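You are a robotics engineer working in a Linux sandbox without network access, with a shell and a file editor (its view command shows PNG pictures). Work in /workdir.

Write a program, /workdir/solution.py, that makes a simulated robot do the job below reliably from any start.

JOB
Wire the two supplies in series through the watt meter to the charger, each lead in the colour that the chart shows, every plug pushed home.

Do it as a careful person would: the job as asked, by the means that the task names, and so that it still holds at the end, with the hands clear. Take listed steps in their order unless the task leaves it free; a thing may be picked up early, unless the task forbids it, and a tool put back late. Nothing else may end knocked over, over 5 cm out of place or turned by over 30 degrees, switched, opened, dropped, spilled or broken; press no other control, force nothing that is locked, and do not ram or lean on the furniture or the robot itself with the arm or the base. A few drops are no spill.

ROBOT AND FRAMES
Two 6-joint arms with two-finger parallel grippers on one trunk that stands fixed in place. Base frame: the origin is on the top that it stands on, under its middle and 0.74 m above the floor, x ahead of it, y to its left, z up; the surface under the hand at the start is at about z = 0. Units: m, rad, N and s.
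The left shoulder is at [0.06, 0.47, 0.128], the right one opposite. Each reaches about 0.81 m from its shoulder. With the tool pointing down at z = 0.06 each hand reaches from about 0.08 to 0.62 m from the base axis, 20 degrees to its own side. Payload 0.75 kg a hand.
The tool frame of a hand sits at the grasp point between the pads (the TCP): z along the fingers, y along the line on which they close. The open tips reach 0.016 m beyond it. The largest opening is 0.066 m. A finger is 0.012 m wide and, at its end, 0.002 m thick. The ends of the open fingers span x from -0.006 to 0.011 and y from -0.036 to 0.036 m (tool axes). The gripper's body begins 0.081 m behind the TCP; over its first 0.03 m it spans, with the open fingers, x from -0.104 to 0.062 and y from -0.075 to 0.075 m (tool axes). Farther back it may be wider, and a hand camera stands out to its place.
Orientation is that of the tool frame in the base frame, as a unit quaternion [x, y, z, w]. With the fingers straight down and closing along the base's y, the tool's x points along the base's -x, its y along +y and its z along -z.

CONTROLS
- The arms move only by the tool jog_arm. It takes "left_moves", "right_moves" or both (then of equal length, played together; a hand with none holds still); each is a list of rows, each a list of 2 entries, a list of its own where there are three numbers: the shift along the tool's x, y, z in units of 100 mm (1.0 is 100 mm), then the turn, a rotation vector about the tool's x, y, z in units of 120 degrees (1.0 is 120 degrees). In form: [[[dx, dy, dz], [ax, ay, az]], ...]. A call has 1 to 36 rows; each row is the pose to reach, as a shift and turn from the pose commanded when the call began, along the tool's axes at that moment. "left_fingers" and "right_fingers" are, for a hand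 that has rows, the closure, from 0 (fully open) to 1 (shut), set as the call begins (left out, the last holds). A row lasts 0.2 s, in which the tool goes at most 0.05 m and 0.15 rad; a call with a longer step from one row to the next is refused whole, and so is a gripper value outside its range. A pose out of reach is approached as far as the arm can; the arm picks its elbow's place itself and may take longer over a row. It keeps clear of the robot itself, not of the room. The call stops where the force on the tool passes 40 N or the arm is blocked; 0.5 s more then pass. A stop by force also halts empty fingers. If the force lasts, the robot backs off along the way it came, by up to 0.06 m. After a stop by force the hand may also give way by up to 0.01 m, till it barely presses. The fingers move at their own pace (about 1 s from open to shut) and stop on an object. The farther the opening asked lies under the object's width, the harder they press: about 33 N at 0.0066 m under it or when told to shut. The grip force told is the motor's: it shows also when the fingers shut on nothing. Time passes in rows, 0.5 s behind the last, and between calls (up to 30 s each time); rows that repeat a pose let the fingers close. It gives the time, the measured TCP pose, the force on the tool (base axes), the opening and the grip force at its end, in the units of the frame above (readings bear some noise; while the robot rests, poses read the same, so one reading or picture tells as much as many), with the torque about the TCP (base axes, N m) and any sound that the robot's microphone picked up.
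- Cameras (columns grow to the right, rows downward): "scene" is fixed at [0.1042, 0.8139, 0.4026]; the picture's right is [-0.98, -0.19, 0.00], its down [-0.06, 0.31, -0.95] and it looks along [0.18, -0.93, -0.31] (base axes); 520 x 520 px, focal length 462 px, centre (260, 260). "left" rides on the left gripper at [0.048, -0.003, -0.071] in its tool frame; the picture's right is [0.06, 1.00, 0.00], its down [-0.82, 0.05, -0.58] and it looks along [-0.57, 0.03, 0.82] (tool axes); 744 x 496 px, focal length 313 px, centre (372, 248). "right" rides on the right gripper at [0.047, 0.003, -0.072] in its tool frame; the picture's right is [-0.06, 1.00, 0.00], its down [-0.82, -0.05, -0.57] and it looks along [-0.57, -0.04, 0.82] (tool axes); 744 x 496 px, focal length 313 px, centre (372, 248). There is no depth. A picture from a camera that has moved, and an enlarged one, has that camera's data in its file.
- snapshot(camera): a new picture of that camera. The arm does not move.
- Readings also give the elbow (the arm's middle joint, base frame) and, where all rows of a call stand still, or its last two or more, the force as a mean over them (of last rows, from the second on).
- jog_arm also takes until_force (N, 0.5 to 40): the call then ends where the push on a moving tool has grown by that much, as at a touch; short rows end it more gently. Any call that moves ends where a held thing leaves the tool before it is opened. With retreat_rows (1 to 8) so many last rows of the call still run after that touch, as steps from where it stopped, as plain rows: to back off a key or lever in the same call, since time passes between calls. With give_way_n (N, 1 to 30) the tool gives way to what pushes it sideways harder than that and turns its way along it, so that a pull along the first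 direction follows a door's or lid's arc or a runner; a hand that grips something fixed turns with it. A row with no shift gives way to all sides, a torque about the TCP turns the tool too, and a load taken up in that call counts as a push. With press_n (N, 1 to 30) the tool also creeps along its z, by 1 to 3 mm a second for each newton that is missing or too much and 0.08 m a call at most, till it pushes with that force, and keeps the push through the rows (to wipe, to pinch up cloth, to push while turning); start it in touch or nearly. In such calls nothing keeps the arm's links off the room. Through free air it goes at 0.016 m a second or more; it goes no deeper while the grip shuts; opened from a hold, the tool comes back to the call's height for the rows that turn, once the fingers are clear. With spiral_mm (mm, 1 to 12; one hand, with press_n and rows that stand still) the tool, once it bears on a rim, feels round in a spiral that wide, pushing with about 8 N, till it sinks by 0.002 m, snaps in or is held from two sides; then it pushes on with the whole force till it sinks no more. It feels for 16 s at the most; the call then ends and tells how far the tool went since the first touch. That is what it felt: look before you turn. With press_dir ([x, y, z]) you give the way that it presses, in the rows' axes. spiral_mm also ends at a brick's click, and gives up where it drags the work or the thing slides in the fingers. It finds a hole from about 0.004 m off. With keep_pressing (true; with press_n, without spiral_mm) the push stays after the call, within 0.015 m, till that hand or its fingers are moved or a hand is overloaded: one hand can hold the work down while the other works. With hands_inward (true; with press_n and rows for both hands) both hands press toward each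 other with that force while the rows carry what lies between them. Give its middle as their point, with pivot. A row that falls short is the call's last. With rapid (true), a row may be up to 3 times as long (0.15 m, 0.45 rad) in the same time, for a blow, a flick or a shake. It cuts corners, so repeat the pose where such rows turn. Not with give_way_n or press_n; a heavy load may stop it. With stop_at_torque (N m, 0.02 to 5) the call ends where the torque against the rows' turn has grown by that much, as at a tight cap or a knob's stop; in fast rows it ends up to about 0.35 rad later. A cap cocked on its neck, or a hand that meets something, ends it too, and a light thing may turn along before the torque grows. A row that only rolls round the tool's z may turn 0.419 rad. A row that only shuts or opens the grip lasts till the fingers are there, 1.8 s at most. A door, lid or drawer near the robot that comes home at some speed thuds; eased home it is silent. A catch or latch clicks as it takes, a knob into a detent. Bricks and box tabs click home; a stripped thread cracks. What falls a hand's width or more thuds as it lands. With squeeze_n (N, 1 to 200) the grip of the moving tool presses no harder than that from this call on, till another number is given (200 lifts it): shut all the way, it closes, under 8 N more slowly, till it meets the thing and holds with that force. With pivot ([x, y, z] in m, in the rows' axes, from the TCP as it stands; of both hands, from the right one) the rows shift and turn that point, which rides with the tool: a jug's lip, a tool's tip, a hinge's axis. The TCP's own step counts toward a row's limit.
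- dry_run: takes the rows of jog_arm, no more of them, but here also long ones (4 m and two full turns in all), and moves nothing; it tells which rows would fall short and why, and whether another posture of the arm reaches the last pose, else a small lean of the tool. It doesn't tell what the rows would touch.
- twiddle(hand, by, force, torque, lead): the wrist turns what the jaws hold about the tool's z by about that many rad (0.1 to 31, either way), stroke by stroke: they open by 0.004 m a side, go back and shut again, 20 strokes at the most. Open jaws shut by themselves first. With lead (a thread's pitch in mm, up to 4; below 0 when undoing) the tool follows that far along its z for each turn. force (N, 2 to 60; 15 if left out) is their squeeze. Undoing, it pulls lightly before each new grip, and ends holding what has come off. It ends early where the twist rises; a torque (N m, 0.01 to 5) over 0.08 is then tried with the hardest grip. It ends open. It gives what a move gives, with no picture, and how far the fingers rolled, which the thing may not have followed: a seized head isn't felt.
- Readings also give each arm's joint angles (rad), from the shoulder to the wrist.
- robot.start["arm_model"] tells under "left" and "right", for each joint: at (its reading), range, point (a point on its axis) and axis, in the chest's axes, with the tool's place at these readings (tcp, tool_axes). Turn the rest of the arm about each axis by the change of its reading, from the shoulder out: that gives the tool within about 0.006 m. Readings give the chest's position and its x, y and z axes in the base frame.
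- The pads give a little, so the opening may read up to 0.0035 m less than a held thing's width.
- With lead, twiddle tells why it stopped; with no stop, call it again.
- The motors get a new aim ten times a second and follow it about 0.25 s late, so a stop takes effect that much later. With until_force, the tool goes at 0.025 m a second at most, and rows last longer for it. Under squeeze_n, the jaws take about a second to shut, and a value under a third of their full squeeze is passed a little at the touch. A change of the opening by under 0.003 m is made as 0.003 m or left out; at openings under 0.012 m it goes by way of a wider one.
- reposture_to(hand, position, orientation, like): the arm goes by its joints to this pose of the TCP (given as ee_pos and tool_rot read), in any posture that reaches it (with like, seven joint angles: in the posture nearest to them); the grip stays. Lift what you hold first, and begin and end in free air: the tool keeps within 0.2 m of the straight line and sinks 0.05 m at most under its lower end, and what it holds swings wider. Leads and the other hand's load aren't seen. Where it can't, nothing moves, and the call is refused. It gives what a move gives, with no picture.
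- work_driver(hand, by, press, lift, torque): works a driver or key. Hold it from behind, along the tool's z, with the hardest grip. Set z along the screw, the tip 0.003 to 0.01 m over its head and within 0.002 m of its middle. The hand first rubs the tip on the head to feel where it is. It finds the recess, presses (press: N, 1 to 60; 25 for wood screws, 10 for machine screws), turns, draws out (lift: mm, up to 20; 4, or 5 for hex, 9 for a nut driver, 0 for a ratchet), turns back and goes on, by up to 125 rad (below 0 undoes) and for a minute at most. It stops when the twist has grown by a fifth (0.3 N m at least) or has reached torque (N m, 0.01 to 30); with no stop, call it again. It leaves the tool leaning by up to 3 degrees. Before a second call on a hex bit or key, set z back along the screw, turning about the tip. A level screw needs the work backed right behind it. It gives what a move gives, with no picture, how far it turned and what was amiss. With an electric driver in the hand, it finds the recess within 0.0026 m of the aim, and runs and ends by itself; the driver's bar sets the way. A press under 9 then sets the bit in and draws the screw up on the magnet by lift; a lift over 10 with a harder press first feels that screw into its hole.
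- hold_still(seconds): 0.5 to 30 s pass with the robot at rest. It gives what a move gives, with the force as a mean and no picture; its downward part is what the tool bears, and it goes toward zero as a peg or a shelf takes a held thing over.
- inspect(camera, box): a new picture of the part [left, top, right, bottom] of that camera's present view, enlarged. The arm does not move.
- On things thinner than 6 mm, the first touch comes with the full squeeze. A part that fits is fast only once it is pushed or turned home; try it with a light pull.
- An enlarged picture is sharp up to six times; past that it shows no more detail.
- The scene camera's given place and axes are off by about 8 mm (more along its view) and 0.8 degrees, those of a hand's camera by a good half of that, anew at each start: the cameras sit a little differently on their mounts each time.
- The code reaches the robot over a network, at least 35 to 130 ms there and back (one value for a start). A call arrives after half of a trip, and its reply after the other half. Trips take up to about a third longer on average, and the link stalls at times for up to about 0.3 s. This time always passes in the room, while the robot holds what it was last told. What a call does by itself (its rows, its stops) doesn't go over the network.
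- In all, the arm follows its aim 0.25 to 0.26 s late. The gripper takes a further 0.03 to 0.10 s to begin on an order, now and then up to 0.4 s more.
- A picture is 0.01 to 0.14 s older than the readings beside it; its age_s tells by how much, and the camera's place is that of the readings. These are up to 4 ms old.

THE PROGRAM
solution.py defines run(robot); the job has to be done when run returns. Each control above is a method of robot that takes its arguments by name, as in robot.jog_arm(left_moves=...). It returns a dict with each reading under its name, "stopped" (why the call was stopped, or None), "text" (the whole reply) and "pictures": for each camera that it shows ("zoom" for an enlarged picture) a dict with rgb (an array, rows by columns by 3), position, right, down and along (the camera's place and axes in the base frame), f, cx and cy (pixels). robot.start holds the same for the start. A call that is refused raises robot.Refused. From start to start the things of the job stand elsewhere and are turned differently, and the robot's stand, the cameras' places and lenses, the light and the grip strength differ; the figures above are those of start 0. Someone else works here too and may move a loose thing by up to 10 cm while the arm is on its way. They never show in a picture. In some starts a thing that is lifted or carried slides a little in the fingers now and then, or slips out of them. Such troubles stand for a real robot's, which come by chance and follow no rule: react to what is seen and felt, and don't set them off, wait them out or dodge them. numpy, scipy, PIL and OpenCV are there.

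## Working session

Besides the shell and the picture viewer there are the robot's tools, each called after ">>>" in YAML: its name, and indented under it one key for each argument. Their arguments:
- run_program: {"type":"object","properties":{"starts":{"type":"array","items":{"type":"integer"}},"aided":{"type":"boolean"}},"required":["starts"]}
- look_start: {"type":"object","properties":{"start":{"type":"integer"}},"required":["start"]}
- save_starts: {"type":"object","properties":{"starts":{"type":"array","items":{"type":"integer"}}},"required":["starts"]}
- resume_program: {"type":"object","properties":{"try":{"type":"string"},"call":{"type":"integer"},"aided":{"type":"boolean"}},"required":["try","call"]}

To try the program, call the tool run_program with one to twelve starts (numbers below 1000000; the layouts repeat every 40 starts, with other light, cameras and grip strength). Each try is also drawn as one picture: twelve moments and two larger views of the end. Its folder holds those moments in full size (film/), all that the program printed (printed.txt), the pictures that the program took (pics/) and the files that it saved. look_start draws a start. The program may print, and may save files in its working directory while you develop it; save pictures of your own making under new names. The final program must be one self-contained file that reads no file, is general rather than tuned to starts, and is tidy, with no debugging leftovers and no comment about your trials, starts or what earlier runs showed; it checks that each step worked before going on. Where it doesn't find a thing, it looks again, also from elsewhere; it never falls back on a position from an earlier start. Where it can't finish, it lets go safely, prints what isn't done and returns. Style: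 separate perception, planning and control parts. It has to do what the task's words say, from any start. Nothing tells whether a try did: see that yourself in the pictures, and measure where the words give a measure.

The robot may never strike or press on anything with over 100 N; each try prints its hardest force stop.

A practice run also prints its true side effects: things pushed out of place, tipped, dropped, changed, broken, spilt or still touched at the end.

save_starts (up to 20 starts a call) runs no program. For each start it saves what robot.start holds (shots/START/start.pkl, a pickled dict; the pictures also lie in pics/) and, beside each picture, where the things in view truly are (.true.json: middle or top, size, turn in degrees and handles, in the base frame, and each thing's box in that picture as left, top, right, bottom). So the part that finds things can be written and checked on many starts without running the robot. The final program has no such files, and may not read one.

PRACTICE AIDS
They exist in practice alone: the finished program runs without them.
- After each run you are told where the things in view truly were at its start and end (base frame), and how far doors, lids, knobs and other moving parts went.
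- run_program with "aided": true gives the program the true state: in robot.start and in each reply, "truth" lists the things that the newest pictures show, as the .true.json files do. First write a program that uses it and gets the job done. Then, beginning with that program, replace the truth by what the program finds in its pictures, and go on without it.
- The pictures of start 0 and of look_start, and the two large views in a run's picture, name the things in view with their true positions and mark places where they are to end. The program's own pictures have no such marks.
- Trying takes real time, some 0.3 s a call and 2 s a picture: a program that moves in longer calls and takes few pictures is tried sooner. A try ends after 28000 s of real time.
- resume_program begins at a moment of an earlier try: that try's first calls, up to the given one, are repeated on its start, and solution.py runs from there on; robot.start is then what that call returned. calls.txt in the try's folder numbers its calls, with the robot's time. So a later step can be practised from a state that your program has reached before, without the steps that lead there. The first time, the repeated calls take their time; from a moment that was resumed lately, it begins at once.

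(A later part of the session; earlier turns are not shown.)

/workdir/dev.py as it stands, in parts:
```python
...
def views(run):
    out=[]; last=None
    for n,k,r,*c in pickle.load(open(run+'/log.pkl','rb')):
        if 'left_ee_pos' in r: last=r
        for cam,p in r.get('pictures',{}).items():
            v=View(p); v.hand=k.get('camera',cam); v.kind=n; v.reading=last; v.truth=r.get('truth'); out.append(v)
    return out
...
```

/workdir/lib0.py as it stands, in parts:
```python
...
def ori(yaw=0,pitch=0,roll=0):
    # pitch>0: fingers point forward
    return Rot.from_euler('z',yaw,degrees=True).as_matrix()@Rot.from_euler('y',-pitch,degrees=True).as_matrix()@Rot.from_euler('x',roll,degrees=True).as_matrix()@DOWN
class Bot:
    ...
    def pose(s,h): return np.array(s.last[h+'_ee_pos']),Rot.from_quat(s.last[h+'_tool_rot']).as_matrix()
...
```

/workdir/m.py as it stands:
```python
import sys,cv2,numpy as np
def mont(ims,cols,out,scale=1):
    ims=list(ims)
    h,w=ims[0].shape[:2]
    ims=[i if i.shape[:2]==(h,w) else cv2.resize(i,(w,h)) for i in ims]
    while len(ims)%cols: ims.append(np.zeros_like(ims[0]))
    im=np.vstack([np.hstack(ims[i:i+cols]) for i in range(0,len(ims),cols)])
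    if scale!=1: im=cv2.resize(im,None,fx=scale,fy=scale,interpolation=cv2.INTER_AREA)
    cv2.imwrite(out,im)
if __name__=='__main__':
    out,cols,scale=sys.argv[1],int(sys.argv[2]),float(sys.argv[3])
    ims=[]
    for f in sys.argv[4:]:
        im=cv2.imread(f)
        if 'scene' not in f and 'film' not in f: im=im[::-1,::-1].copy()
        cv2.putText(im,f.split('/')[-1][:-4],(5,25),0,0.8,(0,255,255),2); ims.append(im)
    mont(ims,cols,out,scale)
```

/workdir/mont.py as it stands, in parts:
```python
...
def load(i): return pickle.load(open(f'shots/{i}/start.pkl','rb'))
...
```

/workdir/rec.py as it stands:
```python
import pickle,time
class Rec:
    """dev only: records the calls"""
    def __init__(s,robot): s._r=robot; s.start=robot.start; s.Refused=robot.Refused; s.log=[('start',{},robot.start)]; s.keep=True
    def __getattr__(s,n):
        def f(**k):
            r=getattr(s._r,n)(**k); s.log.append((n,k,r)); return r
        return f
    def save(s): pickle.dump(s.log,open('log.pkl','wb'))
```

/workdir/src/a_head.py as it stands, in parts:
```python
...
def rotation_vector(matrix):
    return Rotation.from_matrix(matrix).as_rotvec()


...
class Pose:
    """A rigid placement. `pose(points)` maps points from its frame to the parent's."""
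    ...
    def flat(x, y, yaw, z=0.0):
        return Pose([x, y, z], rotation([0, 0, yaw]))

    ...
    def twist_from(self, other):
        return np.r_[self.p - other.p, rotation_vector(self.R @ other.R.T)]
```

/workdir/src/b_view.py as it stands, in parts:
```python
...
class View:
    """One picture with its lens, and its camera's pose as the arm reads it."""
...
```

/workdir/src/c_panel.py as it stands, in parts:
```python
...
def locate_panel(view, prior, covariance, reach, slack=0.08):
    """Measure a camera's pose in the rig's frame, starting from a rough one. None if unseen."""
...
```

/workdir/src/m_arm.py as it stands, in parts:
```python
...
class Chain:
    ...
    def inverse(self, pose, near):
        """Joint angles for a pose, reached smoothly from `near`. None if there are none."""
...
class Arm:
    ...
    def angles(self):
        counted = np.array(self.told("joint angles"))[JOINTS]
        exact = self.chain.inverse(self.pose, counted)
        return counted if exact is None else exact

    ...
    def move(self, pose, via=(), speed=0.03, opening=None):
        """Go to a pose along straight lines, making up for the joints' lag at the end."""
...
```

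View /workdir/tmp/a.png

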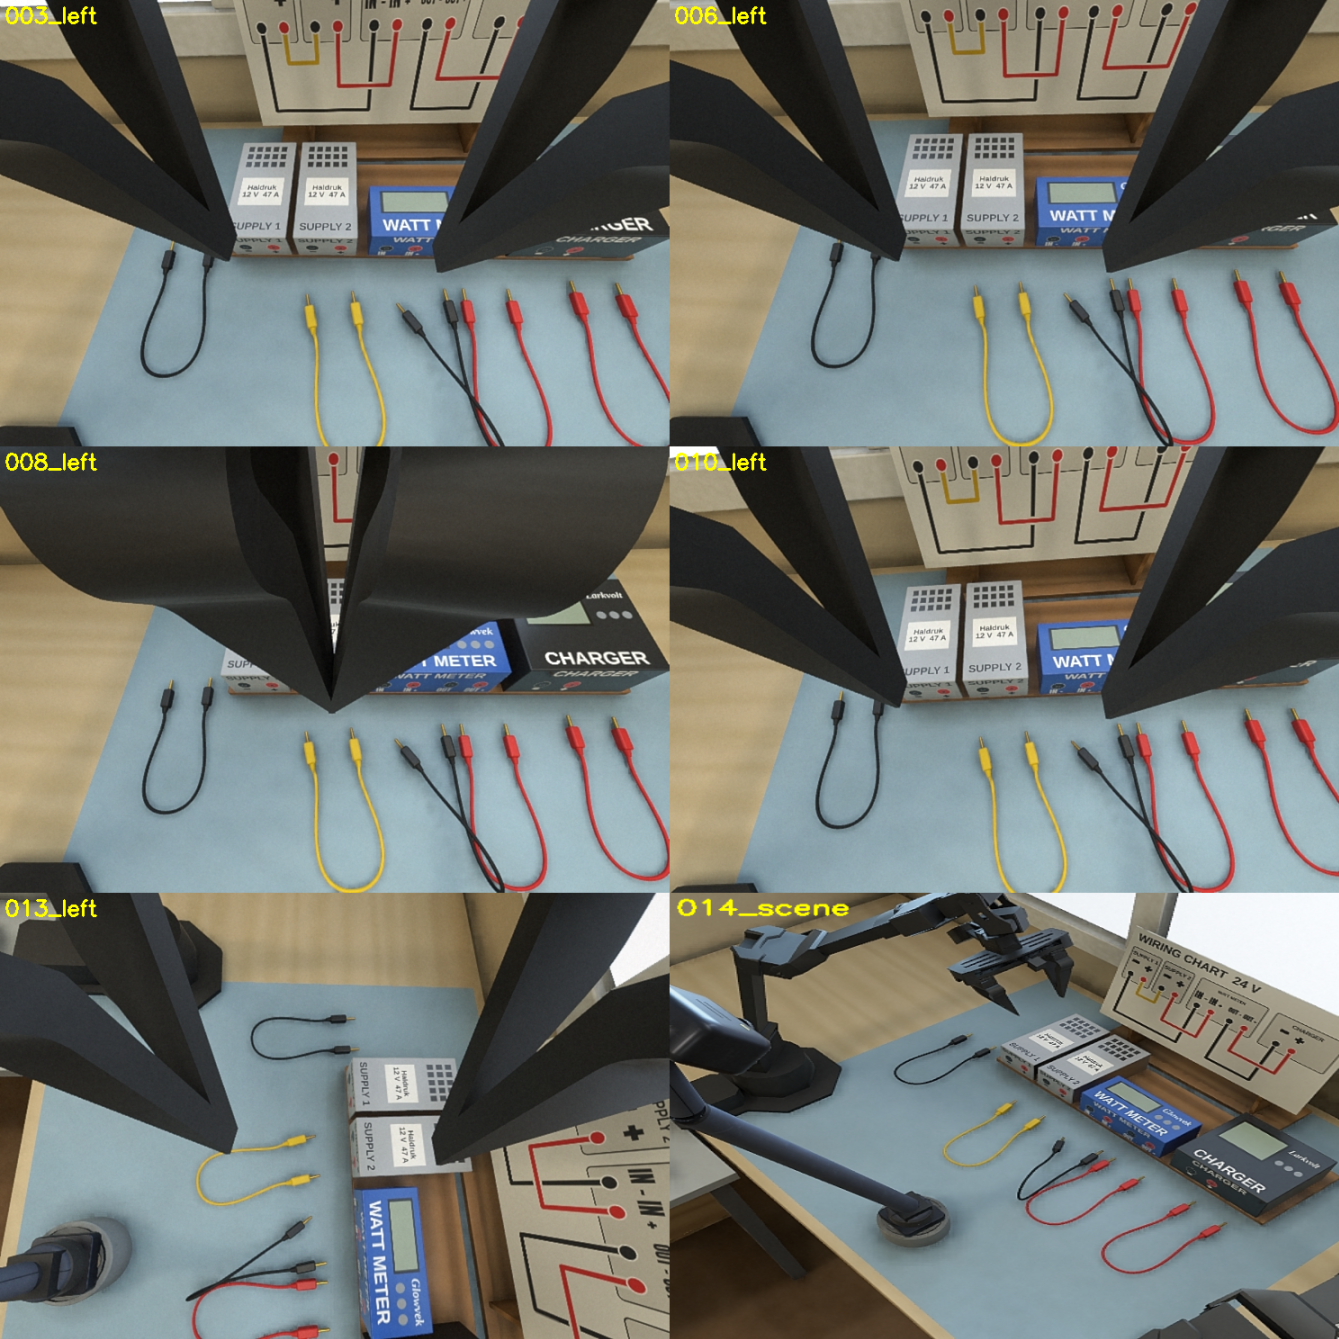

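```bash
cd /workdir
cat > t4.py <<'EOF'
from dev import *
from lib0 import ori
class R: pass
r=R(); r.start=pickle.load(open('shots/0/start.pkl','rb'))
for side,s in(('left',1),('right',-1)):
    a=Arm(r,side); v=View(r.start['pictures'][side]); mount=a.pose.inverse@v.read
    print(mount.p*1000,rotation_vector(mount.R)/DEG)
    if s<0: break
    for cz in (0.36,0.40,0.44,0.48):
      for cy in (0.2,0.05,-0.05):
        out=[]
        for yaw in (0,180):
            Rr=ori(yaw,0); P=Pose(np.array([0.24,s*cy,cz])-Rr@mount.p,Rr)
            q0=a.angles.copy(); q0[5]+=yaw*DEG*(-1 if q0[5]>0 else 1)
            out.append(a.chain.inverse(P,q0))
        print(cz,cy,*out)
# mat colours
for k in range(0,40,3):
    st=pickle.load(open(f'shots/{k}/start.pkl','rb')); o=[]
    for c in('left','right'):
        v=View(st['pictures'][c]); im=v.rgb[:60].reshape(-1,3); o.append(np.median(im,0))
    print(k,o,st['chest position'],st['arm_model']['left']['point'][0],st['left_ee_pos'],st['right_ee_pos'])
EOF
python3 t4.py
```

```text
[ 47.13  -3.39 -71.21] [-28.12 -26.45  83.66]
0.36 0.2 [ 0.86 -0.01  1.38  0.    1.77  0.86] [ 1.12 -0.17  1.55 -0.    1.75 -2.02]
0.36 0.05 [1.07 0.54 0.56 0.   2.04 1.07] [ 1.27  0.36  0.87 -0.    1.91 -1.88]
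0.36 -0.05 None None
0.4 0.2 [0.86 0.03 1.19 0.   1.92 0.86] [ 1.12 -0.13  1.38 -0.    1.89 -2.02]
0.4 0.05 None [ 1.27  0.48  0.53 -0.    2.14 -1.88]
0.4 -0.05 None None
0.44 0.2 [0.86 0.1  0.96 0.   2.09 0.86] [ 1.12 -0.07  1.17 -0.    2.04 -2.02]
0.44 0.05 None None
0.44 -0.05 None None
0.48 0.2 [0.86 0.24 0.58 0.   2.32 0.86] [ 1.12  0.02  0.9  -0.    2.22 -2.02]
0.48 0.05 None None
0.48 -0.05 None None
[ 48.8    1.73 -72.26] [-26.87 -28.52  90.37]
0 [array([112., 136., 144.], dtype=float32), array([114., 135., 137.], dtype=float32)] [0.0, -0.0001, 0.1281] [0.06, 0.47, -0.048] [0.3274, 0.1318, 0.2409] [0.3219, -0.1434, 0.2408]
3 [array([129., 151., 164.], dtype=float32), array([120., 139., 147.], dtype=float32)] [-0.0001, 0.0001, 0.1279] [0.06, 0.47, -0.048] [0.3027, 0.1828, 0.2418] [0.3452, -0.0673, 0.2398]
6 [array([138., 159., 168.], dtype=float32), array([173., 197., 206.], dtype=float32)] [-0.0, 0.0, 0.1279] [0.06, 0.47, -0.048] [0.3062, 0.1775, 0.242] [0.3435, -0.0748, 0.2396]
9 [array([126., 147., 155.], dtype=float32), array([144., 165., 173.], dtype=float32)] [0.0, -0.0, 0.1281] [0.06, 0.47, -0.048] [0.3258, 0.135, 0.2408] [0.3292, -0.1253, 0.2406]
12 [array([120., 141., 155.], dtype=float32), array([105., 136., 151.], dtype=float32)] [-0.0, 0.0001, 0.1279] [0.06, 0.47, -0.048] [0.3101, 0.1711, 0.2671] [0.334, -0.1109, 0.2408]
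15 [array([104., 116., 121.], dtype=float32), array([124., 139., 143.], dtype=float32)] [0.0002, 0.0, 0.1281] [0.06, 0.47, -0.048] [0.3467, 0.2343, 0.2415] [0.34, -0.0899, 0.2404]
18 [array([157., 169., 172.], dtype=float32), array([130., 143., 148.], dtype=float32)] [0.0001, 0.0, 0.128] [0.06, 0.47, -0.048] [0.2704, 0.1041, 0.2855] [0.3402, -0.0904, 0.2402]
21 [array([144., 172., 187.], dtype=float32), array([153., 179., 189.], dtype=float32)] [0.0001, -0.0001, 0.128] [0.06, 0.47, -0.048] [0.3415, 0.2418, 0.2414] [0.2855, -0.0369, 0.2659]
24 [array([157., 176., 185.], dtype=float32), array([149., 166., 176.], dtype=float32)] [-0.0001, 0.0003, 0.128] [0.06, 0.47, -0.048] [0.3034, 0.1818, 0.2419] [0.3326, -0.1141, 0.24]
27 [array([136., 154., 161.], dtype=float32), array([180., 194., 200.], dtype=float32)] [0.0001, -0.0001, 0.1279] [0.06, 0.47, -0.048] [0.315, 0.1602, 0.2413] [0.3423, -0.0803, 0.2397]
30 [array([102., 111., 104.], dtype=float32), array([109., 121., 121.], dtype=float32)] [0.0002, -0.0, 0.128] [0.06, 0.47, -0.048] [0.3474, 0.2334, 0.2423] [0.336, -0.105, 0.2403]
33 [array([162., 182., 191.], dtype=float32), array([176., 201., 214.], dtype=float32)] [-0.0, 0.0, 0.128] [0.06, 0.47, -0.048] [0.3058, 0.178, 0.242] [0.3339, -0.1098, 0.2405]
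36 [array([100., 113., 110.], dtype=float32), array([152., 166., 166.], dtype=float32)] [-0.0001, 0.0001, 0.128] [0.06, 0.47, -0.048] [0.3197, 0.1507, 0.2413] [0.3392, -0.0942, 0.2624]
39 [array([146., 169., 178.], dtype=float32), array([132., 153., 161.], dtype=float32)] [-0.0001, -0.0002, 0.128] [0.06, 0.47, -0.048] [0.3156, 0.161, 0.2863] [0.3387, -0.0945, 0.2398]
```

```bash
cd /workdir && cat > solution.py <<'EOF'
import sys; sys.path.insert(0,'/workdir')
from dev import *
from rec import Rec
from lib0 import ori
def run(robot):
    robot=Rec(robot)
    try: go(robot)
    finally: robot.save()
def go(robot):
    arms={s:Arm(robot,s) for s in('left','right')}
    rg=[t for t in robot.start['truth'] if 'rig' in t['name']][0]; fx=rg['centre'][0]-0.086
    mounts={s:a.pose.inverse@View(robot.start['pictures'][s]).read for s,a in arms.items()}
    def cam(side,c,yaw,pitch):
        R=ori(yaw,pitch); tcp(side,np.array(c)-R@mounts[side].p,yaw,pitch)
    def tcp(side,p,yaw,pitch,via=()):
        a=arms[side]; ok=a.move(Pose(p,ori(yaw,pitch)),speed=0.045,opening=0.066,via=via)
        if not ok or np.linalg.norm(a.pose.p-p)>0.01: print(side,p,a.pose.p,a.reading['stopped'])
        robot.snapshot(camera=side)
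    arms['right'].move(Pose([0.27,-0.33,0.3],ori()),speed=0.045)
    for side,s in(('left',1),('right',-1)):
        a=arms[side]
        cam(side,[0.14,s*0.18,0.2],-s*10,38)
        cam(side,[0.15,s*0.03,0.2],s*5,38)
        tcp(side,[fx-0.07,s*-0.03,0.09],0,15)
        tcp(side,[fx-0.07,s*0.10,0.09],s*30,15)
        tcp(side,[fx-0.07,s*0.2,0.09],-s*25,15)
        cam(side,[0.24,s*0.17,0.42],0,0)
        R=ori(s*180,0); p=np.array([0.24,s*0.17,0.42])-R@mounts[side].p
        R2=ori(s*90,0); tcp(side,p,s*180,0,via=[Pose(np.array([0.24,s*0.17,0.42])-R2@mounts[side].p,R2)])
        print(side,a.angles)
        if s>0: a.move(Pose([0.27,s*0.33,0.3],ori(s*60)),speed=0.045)
EOF
```

```text
(no output)
```

>>> run_program:
  starts: [50,54,61,63,70]
  aided: true

```text
start 50: the program ran to its end; ended at 44 s after 30 calls; force stops 0; side effects: none; picture: runs/011_start50/film.png
truly, at the start (base frame, m): yellow lead middle [0.196, 0.099, 0.003]; yellow banana plug middle [0.294, 0.149, 0.007], turned -77.0 degrees; yellow banana plug middle [0.299, 0.085, 0.007], turned -80.0 degrees; black lead middle [0.277, 0.335, 0.003]; black banana plug middle [0.377, 0.371, 0.007], turned -87.0 degrees; black banana plug middle [0.38, 0.31, 0.007], turned -87.0 degrees; red lead middle [0.2, -0.097, 0.003]; red banana plug middle [0.302, -0.067, 0.007], turned -90.0 degrees; red banana plug middle [0.302, -0.129, 0.007], turned -90.0 degrees; black lead middle [0.202, -0.04, 0.029]; black banana plug middle [0.287, 0.014, 0.009], turned -148.0 degrees; black banana plug middle [0.302, -0.043, 0.007], turned -163.0 degrees; red lead middle [0.21, -0.245, 0.003]; red banana plug middle [0.313, -0.219, 0.007], turned -93.0 degrees; red banana plug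 middle [0.31, -0.281, 0.007], turned -93.0 degrees; charging rig middle [0.463, -0.022, 0.043], turned -91.0 degrees
truly, at the end (base frame, m): yellow lead middle [0.196, 0.099, 0.003]; yellow banana plug middle [0.294, 0.149, 0.007], turned -77.0 degrees; yellow banana plug middle [0.299, 0.085, 0.007], turned -80.0 degrees; black lead middle [0.277, 0.335, 0.003]; black banana plug middle [0.377, 0.371, 0.007], turned -87.0 degrees; black banana plug middle [0.38, 0.31, 0.007], turned -87.0 degrees; red lead middle [0.2, -0.097, 0.003]; red banana plug middle [0.302, -0.067, 0.007], turned -90.0 degrees; red banana plug middle [0.302, -0.129, 0.007], turned -90.0 degrees; black lead middle [0.202, -0.04, 0.029]; black banana plug middle [0.287, 0.014, 0.009], turned -148.0 degrees; black banana plug middle [0.302, -0.043, 0.007], turned -163.0 degrees; red lead middle [0.21, -0.245, 0.003]; red banana plug middle [0.313, -0.219, 0.007], turned -93.0 degrees; red banana plug middle [0.31, -0.281, 0.007], turned -93.0 degrees; wiring chart middle [0.613, 0.02, 0.162], turned -90.0 degrees
left [0.19 0.17 0.35] [0.22 0.21 0.35] None
left [ 1.02 -0.08  1.25 -0.    1.97  3.05]
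right [ 0.19 -0.17  0.35] [ 0.23 -0.21  0.35] None
right [ 1.01 -0.09  1.27  0.    1.96  3.04]

start 54: the program ran to its end; ended at 44 s after 30 calls; force stops 0; side effects: none; picture: runs/011_start54/film.png
truly, at the start (base frame, m): yellow lead middle [0.206, 0.142, 0.003]; yellow banana plug middle [0.297, 0.197, 0.007], turned -76.0 degrees; yellow banana plug middle [0.312, 0.136, 0.007], turned -76.0 degrees; black lead middle [0.113, 0.173, 0.004]; black banana plug middle [0.207, 0.223, 0.007], turned -80.0 degrees; black banana plug middle [0.22, 0.16, 0.007], turned -80.0 degrees; red banana plug middle [0.251, -0.049, 0.007], turned -104.0 degrees; red banana plug middle [0.237, -0.109, 0.007], turned -104.0 degrees; black lead middle [0.205, 0.037, 0.003]; black banana plug middle [0.3, 0.085, 0.007], turned -80.0 degrees; black banana plug middle [0.31, 0.024, 0.007], turned -80.0 degrees; red banana plug middle [0.285, -0.233, 0.007], turned -117.0 degrees; red banana plug middle [0.256, -0.288, 0.007], turned -117.0 degrees; charging rig middle [0.449, 0.004, 0.043], turned -90.0 degrees; wiring chart middle [0.605, 0.03, 0.162], turned -91.0 degrees
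truly, at the end (base frame, m): yellow lead middle [0.206, 0.142, 0.003]; yellow banana plug middle [0.297, 0.197, 0.007], turned -76.0 degrees; yellow banana plug middle [0.312, 0.136, 0.007], turned -76.0 degrees; black lead middle [0.113, 0.173, 0.004]; black banana plug middle [0.207, 0.223, 0.007], turned -80.0 degrees; black banana plug middle [0.22, 0.16, 0.007], turned -80.0 degrees; black lead middle [0.205, 0.037, 0.003]; black banana plug middle [0.3, 0.085, 0.007], turned -80.0 degrees; black banana plug middle [0.31, 0.024, 0.007], turned -80.0 degrees; red lead middle [0.18, -0.214, 0.003]; red banana plug middle [0.285, -0.233, 0.007], turned -117.0 degrees; red banana plug middle [0.256, -0.288, 0.007], turned -117.0 degrees; charging rig middle [0.449, 0.004, 0.043], turned -90.0 degrees; wiring chart middle [0.605, 0.03, 0.162], turned -91.0 degrees
left [0.19 0.17 0.35] [0.23 0.21 0.35] None
left [ 1.01 -0.08  1.25 -0.    1.97  3.05]
right [ 0.19 -0.17  0.35] [ 0.22 -0.21  0.35] None
right [ 1.02 -0.09  1.26 -0.    1.97  3.05]

start 61: the program ran to its end; ended at 44 s after 30 calls; force stops 0; side effects: none; picture: runs/011_start61/film.png
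truly, at the start (base frame, m): yellow lead middle [0.197, 0.168, 0.003]; yellow banana plug middle [0.272, 0.243, 0.007], turned -62.0 degrees; yellow banana plug middle [0.301, 0.188, 0.007], turned -62.0 degrees; black lead middle [0.323, 0.358, 0.003]; black banana plug middle [0.405, 0.426, 0.007], turned -67.0 degrees; black banana plug middle [0.429, 0.369, 0.007], turned -67.0 degrees; red lead middle [0.216, 0.064, 0.003]; red banana plug middle [0.331, 0.066, 0.007], turned -102.0 degrees; red banana plug middle [0.296, 0.004, 0.007], turned -106.0 degrees; black lead middle [0.213, 0.07, 0.006]; black banana plug middle [0.314, 0.101, 0.007], turned -90.0 degrees; black banana plug middle [0.315, 0.041, 0.007], turned -88.0 degrees; red lead middle [0.195, -0.203, 0.003]; red banana plug middle [0.293, -0.162, 0.007], turned -84.0 degrees; red banana plug middle [0.299, -0.223, 0.007], turned -84.0 degrees; charging rig middle [0.457, 0.032, 0.043], turned -89.0 degrees
truly, at the end (base frame, m): yellow lead middle [0.197, 0.168, 0.003]; yellow banana plug middle [0.272, 0.243, 0.007], turned -62.0 degrees; yellow banana plug middle [0.301, 0.188, 0.007], turned -62.0 degrees; black lead middle [0.323, 0.358, 0.003]; black banana plug middle [0.405, 0.426, 0.007], turned -67.0 degrees; black banana plug middle [0.429, 0.369, 0.007], turned -67.0 degrees; red lead middle [0.216, 0.064, 0.003]; red banana plug middle [0.331, 0.066, 0.007], turned -102.0 degrees; red banana plug middle [0.296, 0.004, 0.007], turned -106.0 degrees; black lead middle [0.213, 0.07, 0.006]; black banana plug middle [0.314, 0.101, 0.007], turned -90.0 degrees; black banana plug middle [0.315, 0.041, 0.007], turned -88.0 degrees; red lead middle [0.195, -0.203, 0.003]; red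 banana plug middle [0.293, -0.162, 0.007], turned -84.0 degrees; red banana plug middle [0.299, -0.223, 0.007], turned -84.0 degrees; charging rig middle [0.457, 0.032, 0.043], turned -89.0 degrees
left [0.19 0.17 0.35] [0.22 0.21 0.35] None
left [ 1.02 -0.08  1.26 -0.02  1.97  3.06]
right [ 0.19 -0.17  0.35] [ 0.22 -0.21  0.35] None
right [ 1.02 -0.09  1.27 -0.    1.96  3.05]

start 63: the program ran to its end; ended at 46 s after 30 calls; force stops 0; side effects: none; picture: runs/011_start63/film.png
truly, at the start (base frame, m): yellow lead middle [0.119, 0.072, 0.004]; yellow banana plug middle [0.223, 0.083, 0.007], turned -102.0 degrees; yellow banana plug middle [0.214, 0.02, 0.007], turned -104.0 degrees; black lead middle [0.31, 0.341, 0.003]; black banana plug middle [0.413, 0.369, 0.007], turned -92.0 degrees; black banana plug middle [0.411, 0.307, 0.007], turned -92.0 degrees; red lead middle [0.21, -0.075, 0.003]; red banana plug middle [0.314, -0.056, 0.007], turned -97.0 degrees; red banana plug middle [0.307, -0.117, 0.007], turned -97.0 degrees; black lead middle [0.209, 0.02, 0.003]; black banana plug middle [0.311, 0.049, 0.007], turned -91.0 degrees; black banana plug middle [0.31, -0.013, 0.007], turned -91.0 degrees; red lead middle [0.211, -0.228, 0.003]; red banana plug middle [0.312, -0.196, 0.007], turned -89.0 degrees; red banana plug middle [0.313, -0.258, 0.007], turned -89.0 degrees; charging rig middle [0.452, -0.018, 0.043], turned -89.0 degrees
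truly, at the end (base frame, m): yellow lead middle [0.119, 0.072, 0.004]; yellow banana plug middle [0.223, 0.083, 0.007], turned -102.0 degrees; yellow banana plug middle [0.214, 0.02, 0.007], turned -104.0 degrees; black lead middle [0.31, 0.341, 0.003]; black banana plug middle [0.413, 0.369, 0.007], turned -92.0 degrees; black banana plug middle [0.411, 0.307, 0.007], turned -92.0 degrees; red lead middle [0.21, -0.075, 0.003]; red banana plug middle [0.314, -0.056, 0.007], turned -97.0 degrees; red banana plug middle [0.307, -0.117, 0.007], turned -97.0 degrees; black lead middle [0.209, 0.02, 0.003]; black banana plug middle [0.311, 0.049, 0.007], turned -91.0 degrees; black banana plug middle [0.31, -0.013, 0.007], turned -91.0 degrees; red lead middle [0.211, -0.228, 0.003]; red banana plug middle [0.312, -0.196, 0.007], turned -89.0 degrees; red banana plug middle [0.313, -0.258, 0.007], turned -89.0 degrees; wiring chart middle [0.606, 0.116, 0.162], turned -90.0 degrees
left [0.19 0.17 0.35] [0.22 0.21 0.35] None
left [ 1.01 -0.09  1.26 -0.    1.96  3.04]
right [ 0.19 -0.17  0.35] [ 0.22 -0.21  0.35] None
right [ 1.01 -0.09  1.27  0.    1.96  3.05]

start 70: the program ran to its end; ended at 43 s after 30 calls; force stops 0; side effects: none; picture: runs/011_start70/film.png
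truly, at the start (base frame, m): yellow lead middle [0.138, 0.206, 0.004]; yellow banana plug middle [0.234, 0.143, 0.007], turned -136.0 degrees; yellow banana plug middle [0.182, 0.121, 0.007], turned -129.0 degrees; black lead middle [0.125, 0.213, 0.006]; black banana plug middle [0.179, 0.299, 0.007], turned -54.0 degrees; black banana plug middle [0.24, 0.239, 0.007], turned -67.0 degrees; red lead middle [0.153, -0.092, 0.003]; red banana plug middle [0.255, -0.061, 0.007], turned -90.0 degrees; red banana plug middle [0.254, -0.123, 0.007], turned -90.0 degrees; black lead middle [0.117, 0.028, 0.003]; black banana plug middle [0.216, 0.067, 0.007], turned -86.0 degrees; black banana plug middle [0.221, 0.005, 0.007], turned -86.0 degrees; red lead middle [0.156, -0.191, 0.003]; red banana plug middle [0.257, -0.159, 0.007], turned -89.0 degrees; red banana plug middle [0.258, -0.221, 0.007], turned -89.0 degrees; charging rig middle [0.412, 0.037, 0.043], turned -90.0 degrees
truly, at the end (base frame, m): yellow lead middle [0.138, 0.206, 0.004]; yellow banana plug middle [0.234, 0.143, 0.007], turned -136.0 degrees; yellow banana plug middle [0.182, 0.121, 0.007], turned -129.0 degrees; black lead middle [0.125, 0.213, 0.006]; black banana plug middle [0.179, 0.299, 0.007], turned -54.0 degrees; black banana plug middle [0.24, 0.239, 0.007], turned -67.0 degrees; red lead middle [0.153, -0.092, 0.003]; red banana plug middle [0.255, -0.061, 0.007], turned -90.0 degrees; red banana plug middle [0.254, -0.123, 0.007], turned -90.0 degrees; black lead middle [0.117, 0.028, 0.003]; black banana plug middle [0.216, 0.067, 0.007], turned -86.0 degrees; black banana plug middle [0.221, 0.005, 0.007], turned -86.0 degrees; red lead middle [0.156, -0.191, 0.003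]; red banana plug middle [0.257, -0.159, 0.007], turned -89.0 degrees; red banana plug middle [0.258, -0.221, 0.007], turned -89.0 degrees; charging rig middle [0.412, 0.037, 0.043], turned -90.0 degrees
left [0.19 0.17 0.35] [0.22 0.21 0.35] None
left [ 1.01 -0.08  1.25 -0.    1.97  3.06]
right [ 0.19 -0.17  0.35] [ 0.22 -0.21  0.35] None
right [ 1.01 -0.09  1.27  0.    1.96  3.05]
```

```bash
cd /workdir
cat > t5.py <<'EOF'
from dev import *
class R: pass
out={}
for run in sorted(glob.glob('runs/011_*')):
    L=pickle.load(open(run+'/log.pkl','rb')); r=R(); r.start=L[0][2]
    rg=[t for t in r.start['truth'] if 'rig' in t['name']][0]
    rig=Pose.flat(*rg['centre'][:2],(rg['yaw']+90)*DEG)@Pose([-0.086,0,0])
    for v in views(run):
        if v.kind=='start' : continue
        a=Arm(r,v.hand); a.reading=v.reading
        if a.pose.p[2]>0.3: continue
        t=time.time()
        f=locate_panel(v,rig.inverse@v.read,np.diag([.012]*3+[3*DEG]*3)**2,0.04)
        if f is None: print(run,v.hand,'none'); continue
        cam=rig@f.camera; sd=np.sqrt(np.diag(np.linalg.inv(f.information+np.eye(6)*1e-3)))
        print(run[-2:],v.hand,v.read.p,cam.twist_from(v.read)*np.r_[[1000]*3,[1/DEG]*3],'sd',sd*np.r_[[1000]*3,[1/DEG]*3],len(f.support),round(sum(f.support.values()),1))
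        out.setdefault((run,v.hand),[]).append((a.angles,a.pose,v.read,f,rig,a.chain))
pickle.dump({k:[(q,(P.p,P.R),(C.p,C.R),(f.camera.p,f.camera.R),f.information,(rig.p,rig.R)) for q,P,C,f,rig,ch in v] for k,v in out.items()},open('tmp/cal.pkl','wb'))
EOF
python3 t5.py; python3 m.py tmp/a.png 3 0.6 $(for s in 54 61 70; do ls runs/011_start$s/pics/*_left.png | tail -2;  ls runs/011_start$s/pics/*_right.png | tail -2 | head -1; done)
```

```text
50 left [0.14 0.18 0.2 ] [ 3.83  3.49  3.74  3.44 -1.58 -2.55] sd [1.75 0.98 2.44 0.11 0.6  0.16] 6 4.4
50 left [0.15 0.03 0.2 ] [ 2.91  3.89  5.69  3.29 -0.28 -2.62] sd [1.04 0.23 1.48 0.03 0.37 0.03] 10 9.0
50 left [ 0.25 -0.03  0.15] [ 1.36  7.12  1.17  0.81 -0.25 -2.8 ] sd [  29.45 3228.43  686.03 1708.87   13.97    3.51] 1 0.9
50 left [0.25 0.06 0.14] [-8.5   3.98 -2.62 -1.3  -0.97 -0.67] sd [1.79 1.32 1.71 0.19 0.83 0.27] 2 1.0
50 left [0.25 0.22 0.15] [ 4.19  8.91  1.65  0.99 -1.01 -3.58] sd [  29.38 3134.7   889.53 1679.52   14.31    4.64] 1 1.0
50 right [ 0.14 -0.18  0.2 ] [-2.98  0.36 -6.76  1.55  0.1  -0.15] sd [ 7.86  2.96 10.61  0.36  2.46  0.51] 2 0.8
50 right [ 0.15 -0.03  0.2 ] [ -3.98   2.65 -10.2    0.88   0.62  -0.44] sd [11.29 10.65 17.76  0.81  4.52  1.37] 2 0.7
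50 right [0.24 0.03 0.15] [ 6.17  4.86 -0.91  2.53  1.46 -3.86] sd [1.06 2.1  1.   0.47 0.48 0.56] 2 1.9
50 right [ 0.25 -0.06  0.14] [ 2.89  4.59 -2.26  0.59  0.23 -3.14] sd [  27.6  3116.4   903.57 1778.39   14.42    4.81] 1 1.0
50 right [ 0.24 -0.22  0.15] [ 3.29  8.72 -1.55  1.02  1.01 -3.54] sd [  19.5  3223.19  152.84 1726.15   10.97    1.29] 1 1.0
54 left [0.14 0.18 0.2 ] [ 4.54  0.54  4.56 -0.23  2.33 -0.59] sd [1.01 0.19 1.33 0.03 0.35 0.03] 10 9.0
54 left [0.15 0.03 0.2 ] [ 7.16  1.33  7.12 -0.21  3.16 -0.8 ] sd [0.91 0.19 1.16 0.03 0.32 0.02] 10 9.4
54 left [ 0.23 -0.03  0.15] [ 6.86  1.67  4.57 -1.42  2.08 -1.1 ] sd [0.7  1.07 0.68 0.25 0.33 0.26] 3 2.6
54 left [0.24 0.07 0.15] [ 4.85  1.66  3.26 -1.29  1.86 -0.36] sd [0.52 0.17 0.57 0.04 0.27 0.04] 7 4.7
54 left [0.23 0.22 0.15] [ 4.41 -2.48  1.98 -1.44  0.55 -0.  ] sd [0.58 0.13 0.64 0.04 0.29 0.03] 7 4.2
54 right [ 0.14 -0.18  0.2 ] [19.11 -9.87  3.99 -3.41  1.94 -0.42] sd [1.08 0.26 1.3  0.05 0.36 0.05] 8 7.2
54 right [ 0.15 -0.03  0.2 ] [ 19.08 -11.56   3.5   -3.46   2.57  -0.18] sd [0.95 0.29 1.15 0.04 0.34 0.04] 8 7.1
54 right [0.23 0.03 0.15] [ 16.85 -11.14   0.01  -2.21   2.59   1.43] sd [0.61 0.76 0.6  0.19 0.31 0.19] 3 2.9
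54 right [ 0.24 -0.06  0.14] [ 13.35 -13.17   0.37  -2.1    3.13   0.9 ] sd [0.61 0.45 0.68 0.1  0.34 0.1 ] 3 2.6
54 right [ 0.23 -0.22  0.15] [13.67 -6.42 -0.08 -1.73  2.43  1.  ] sd [0.61 0.09 0.58 0.04 0.29 0.04] 5 3.7
61 left [0.14 0.18 0.2 ] [  6.67 -14.07   6.34  -2.28   1.52  -0.73] sd [1.05 0.22 1.41 0.03 0.37 0.03] 10 8.6
61 left [0.15 0.03 0.2 ] [  8.62 -11.33   6.79  -2.42   1.34  -0.59] sd [0.93 0.19 1.22 0.03 0.33 0.03] 10 9.3
61 left [ 0.24 -0.03  0.14] [ 2.57 -9.26 -3.33 -2.13 -0.59 -0.02] sd [1.12 2.07 1.03 0.46 0.49 0.57] 2 1.9
61 left [0.25 0.07 0.14] [ 5.26 -7.56 -4.11 -1.75 -0.88  0.17] sd [0.45 0.15 0.54 0.04 0.26 0.04] 5 4.8
61 left [0.24 0.22 0.15] [  1.92 -13.49  -4.79  -1.24  -0.99   0.22] sd [0.5  0.17 0.6  0.04 0.28 0.04] 6 4.6
61 right [ 0.14 -0.18  0.2 ] [-12.09   2.78   4.45   2.36   3.71  -0.57] sd [1.33 0.24 1.92 0.04 0.45 0.05] 9 8.1
61 right [ 0.15 -0.03  0.19] [-9.06  4.8  -0.99  2.44  2.57  0.  ] sd [11.12  4.68  5.83  0.99  1.15  1.35] 2 1.3
61 right [0.24 0.03 0.15] [-6.82  3.59  3.9   3.06  2.18 -1.28] sd [0.74 0.31 0.92 0.07 0.38 0.07] 5 3.1
61 right [ 0.25 -0.06  0.15] [-6.21  6.02  4.8   3.36  1.51 -1.79] sd [0.65 0.52 0.74 0.1  0.33 0.11] 4 3.3
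61 right [ 0.24 -0.22  0.15] [-7.81  2.67  5.84  2.88  1.69 -2.29] sd [1.57 0.46 1.17 0.14 0.53 0.18] 3 2.2
63 left [0.14 0.18 0.2 ] [ 0.49 -0.81 -5.32 -2.32  1.53  4.25] sd [1.22 0.24 1.76 0.04 0.45 0.04] 9 6.9
63 left [0.15 0.03 0.2 ] [ 5.61 -0.51 -2.8  -2.29  1.58  4.01] sd [0.97 0.22 1.32 0.03 0.36 0.03] 9 8.1
63 left [ 0.24 -0.04  0.15] [ 7.28 -1.31  0.81 -1.64  2.45  4.44] sd [0.65 0.26 0.71 0.06 0.33 0.06] 5 3.3
63 left [0.24 0.06 0.15] [11.26 -2.44  2.52  2.66  0.97  2.14] sd [1.48 1.15 0.97 0.21 0.61 0.21] 2 1.1
63 left [0.23 0.22 0.15] [ 1.91 -2.79 -1.69 -0.34  1.69  3.92] sd [  27.46 3116.61  612.16 1683.68   13.33    3.23] 1 0.9
63 right [ 0.14 -0.18  0.2 ] [5.83 1.83 2.35 0.4  1.25 0.63] sd [1.11 0.22 1.52 0.03 0.39 0.04] 9 8.3
63 right [ 0.15 -0.03  0.2 ] [5.23 1.07 0.98 0.58 1.02 0.56] sd [0.99 0.25 1.31 0.03 0.35 0.03] 9 8.2
63 right [0.23 0.04 0.15] [ 2.45  0.05 -3.17  0.32  0.39  0.15] sd [0.73 0.13 0.9  0.04 0.4  0.02] 4 2.9
63 right [ 0.24 -0.06  0.15] [ 2.54  0.66 -2.97  0.49  0.22  0.26] sd [0.51 0.22 0.6  0.05 0.28 0.05] 5 4.2
63 right [ 0.23 -0.22  0.15] [ 4.4   0.75 -1.19 -0.08  0.72  0.31] sd [0.78 0.17 0.85 0.05 0.37 0.05] 4 3.6
70 left [0.14 0.18 0.2 ] [ 4.42 -1.29  8.79  0.07  0.76  0.21] sd [0.79 0.16 0.85 0.03 0.27 0.02] 10 9.1
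70 left [0.15 0.03 0.2 ] [ 5.81 -0.89  8.85  0.11  0.96  0.2 ] sd [0.69 0.15 0.71 0.02 0.24 0.02] 10 9.5
70 left [ 0.19 -0.03  0.15] [ 6.29  1.05  7.47 -0.2   0.41 -0.17] sd [1.15 2.11 0.91 0.5  0.44 0.53] 2 1.9
70 left [0.2  0.06 0.14] [5.07 0.37 6.36 0.16 0.52 0.21] sd [0.49 0.19 0.52 0.05 0.25 0.04] 5 4.5
70 left [0.19 0.22 0.15] [ 4.5  -2.28  6.35 -0.16  0.17  0.23] sd [0.51 0.09 0.57 0.02 0.25 0.02] 8 5.3
70 right [ 0.14 -0.18  0.2 ] [ 8.57 -6.58  9.47 -1.55 -0.17  2.61] sd [1.   0.24 1.   0.05 0.31 0.05] 7 6.5
70 right [ 0.15 -0.03  0.2 ] [ 5.61 -6.15  9.14 -1.62  0.18  2.53] sd [0.81 0.3  0.83 0.05 0.28 0.04] 7 6.5
70 right [0.19 0.04 0.15] [ 6.   -6.68  7.51 -0.79 -0.08  3.23] sd [0.68 0.23 0.77 0.05 0.33 0.05] 5 3.5
70 right [ 0.2  -0.06  0.15] [ 4.16 -6.11  6.95 -0.97  0.28  3.35] sd [0.6  0.48 0.63 0.1  0.3  0.1 ] 4 3.3
70 right [ 0.2  -0.22  0.15] [ 8.16 -3.73  8.68 -1.43 -0.24  2.9 ] sd [2.01 1.43 1.25 0.45 0.46 0.45] 2 1.9
```

View /workdir/tmp/a.png

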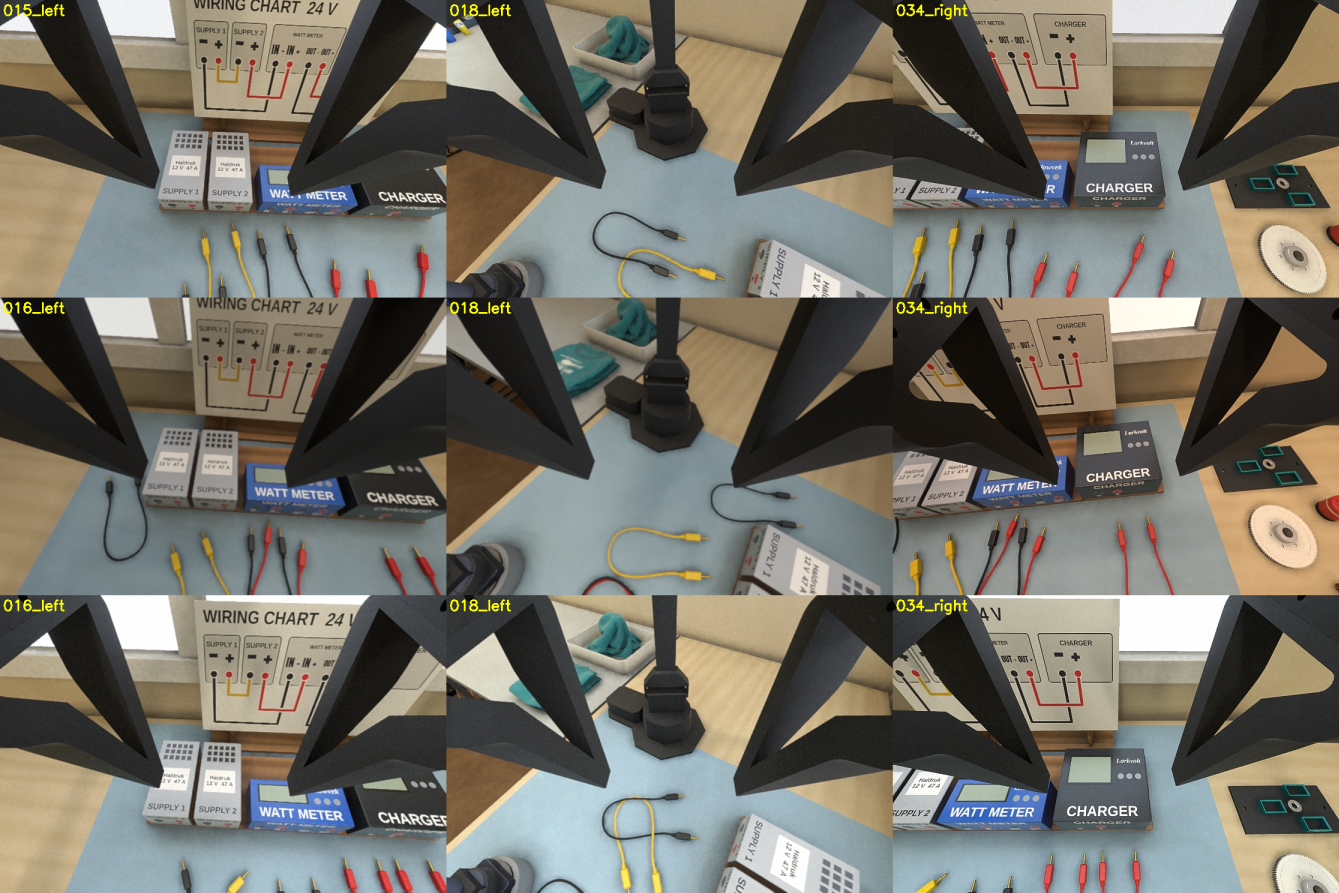

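```bash
cd /workdir && python3 m.py tmp/a.png 2 0.9 $(ls runs/011_start50/pics/*_right.png | sed -n '2p;3p;5p') $(ls runs/011_start61/pics/*_right.png | sed -n '3p')
```

```text
(no output)
```

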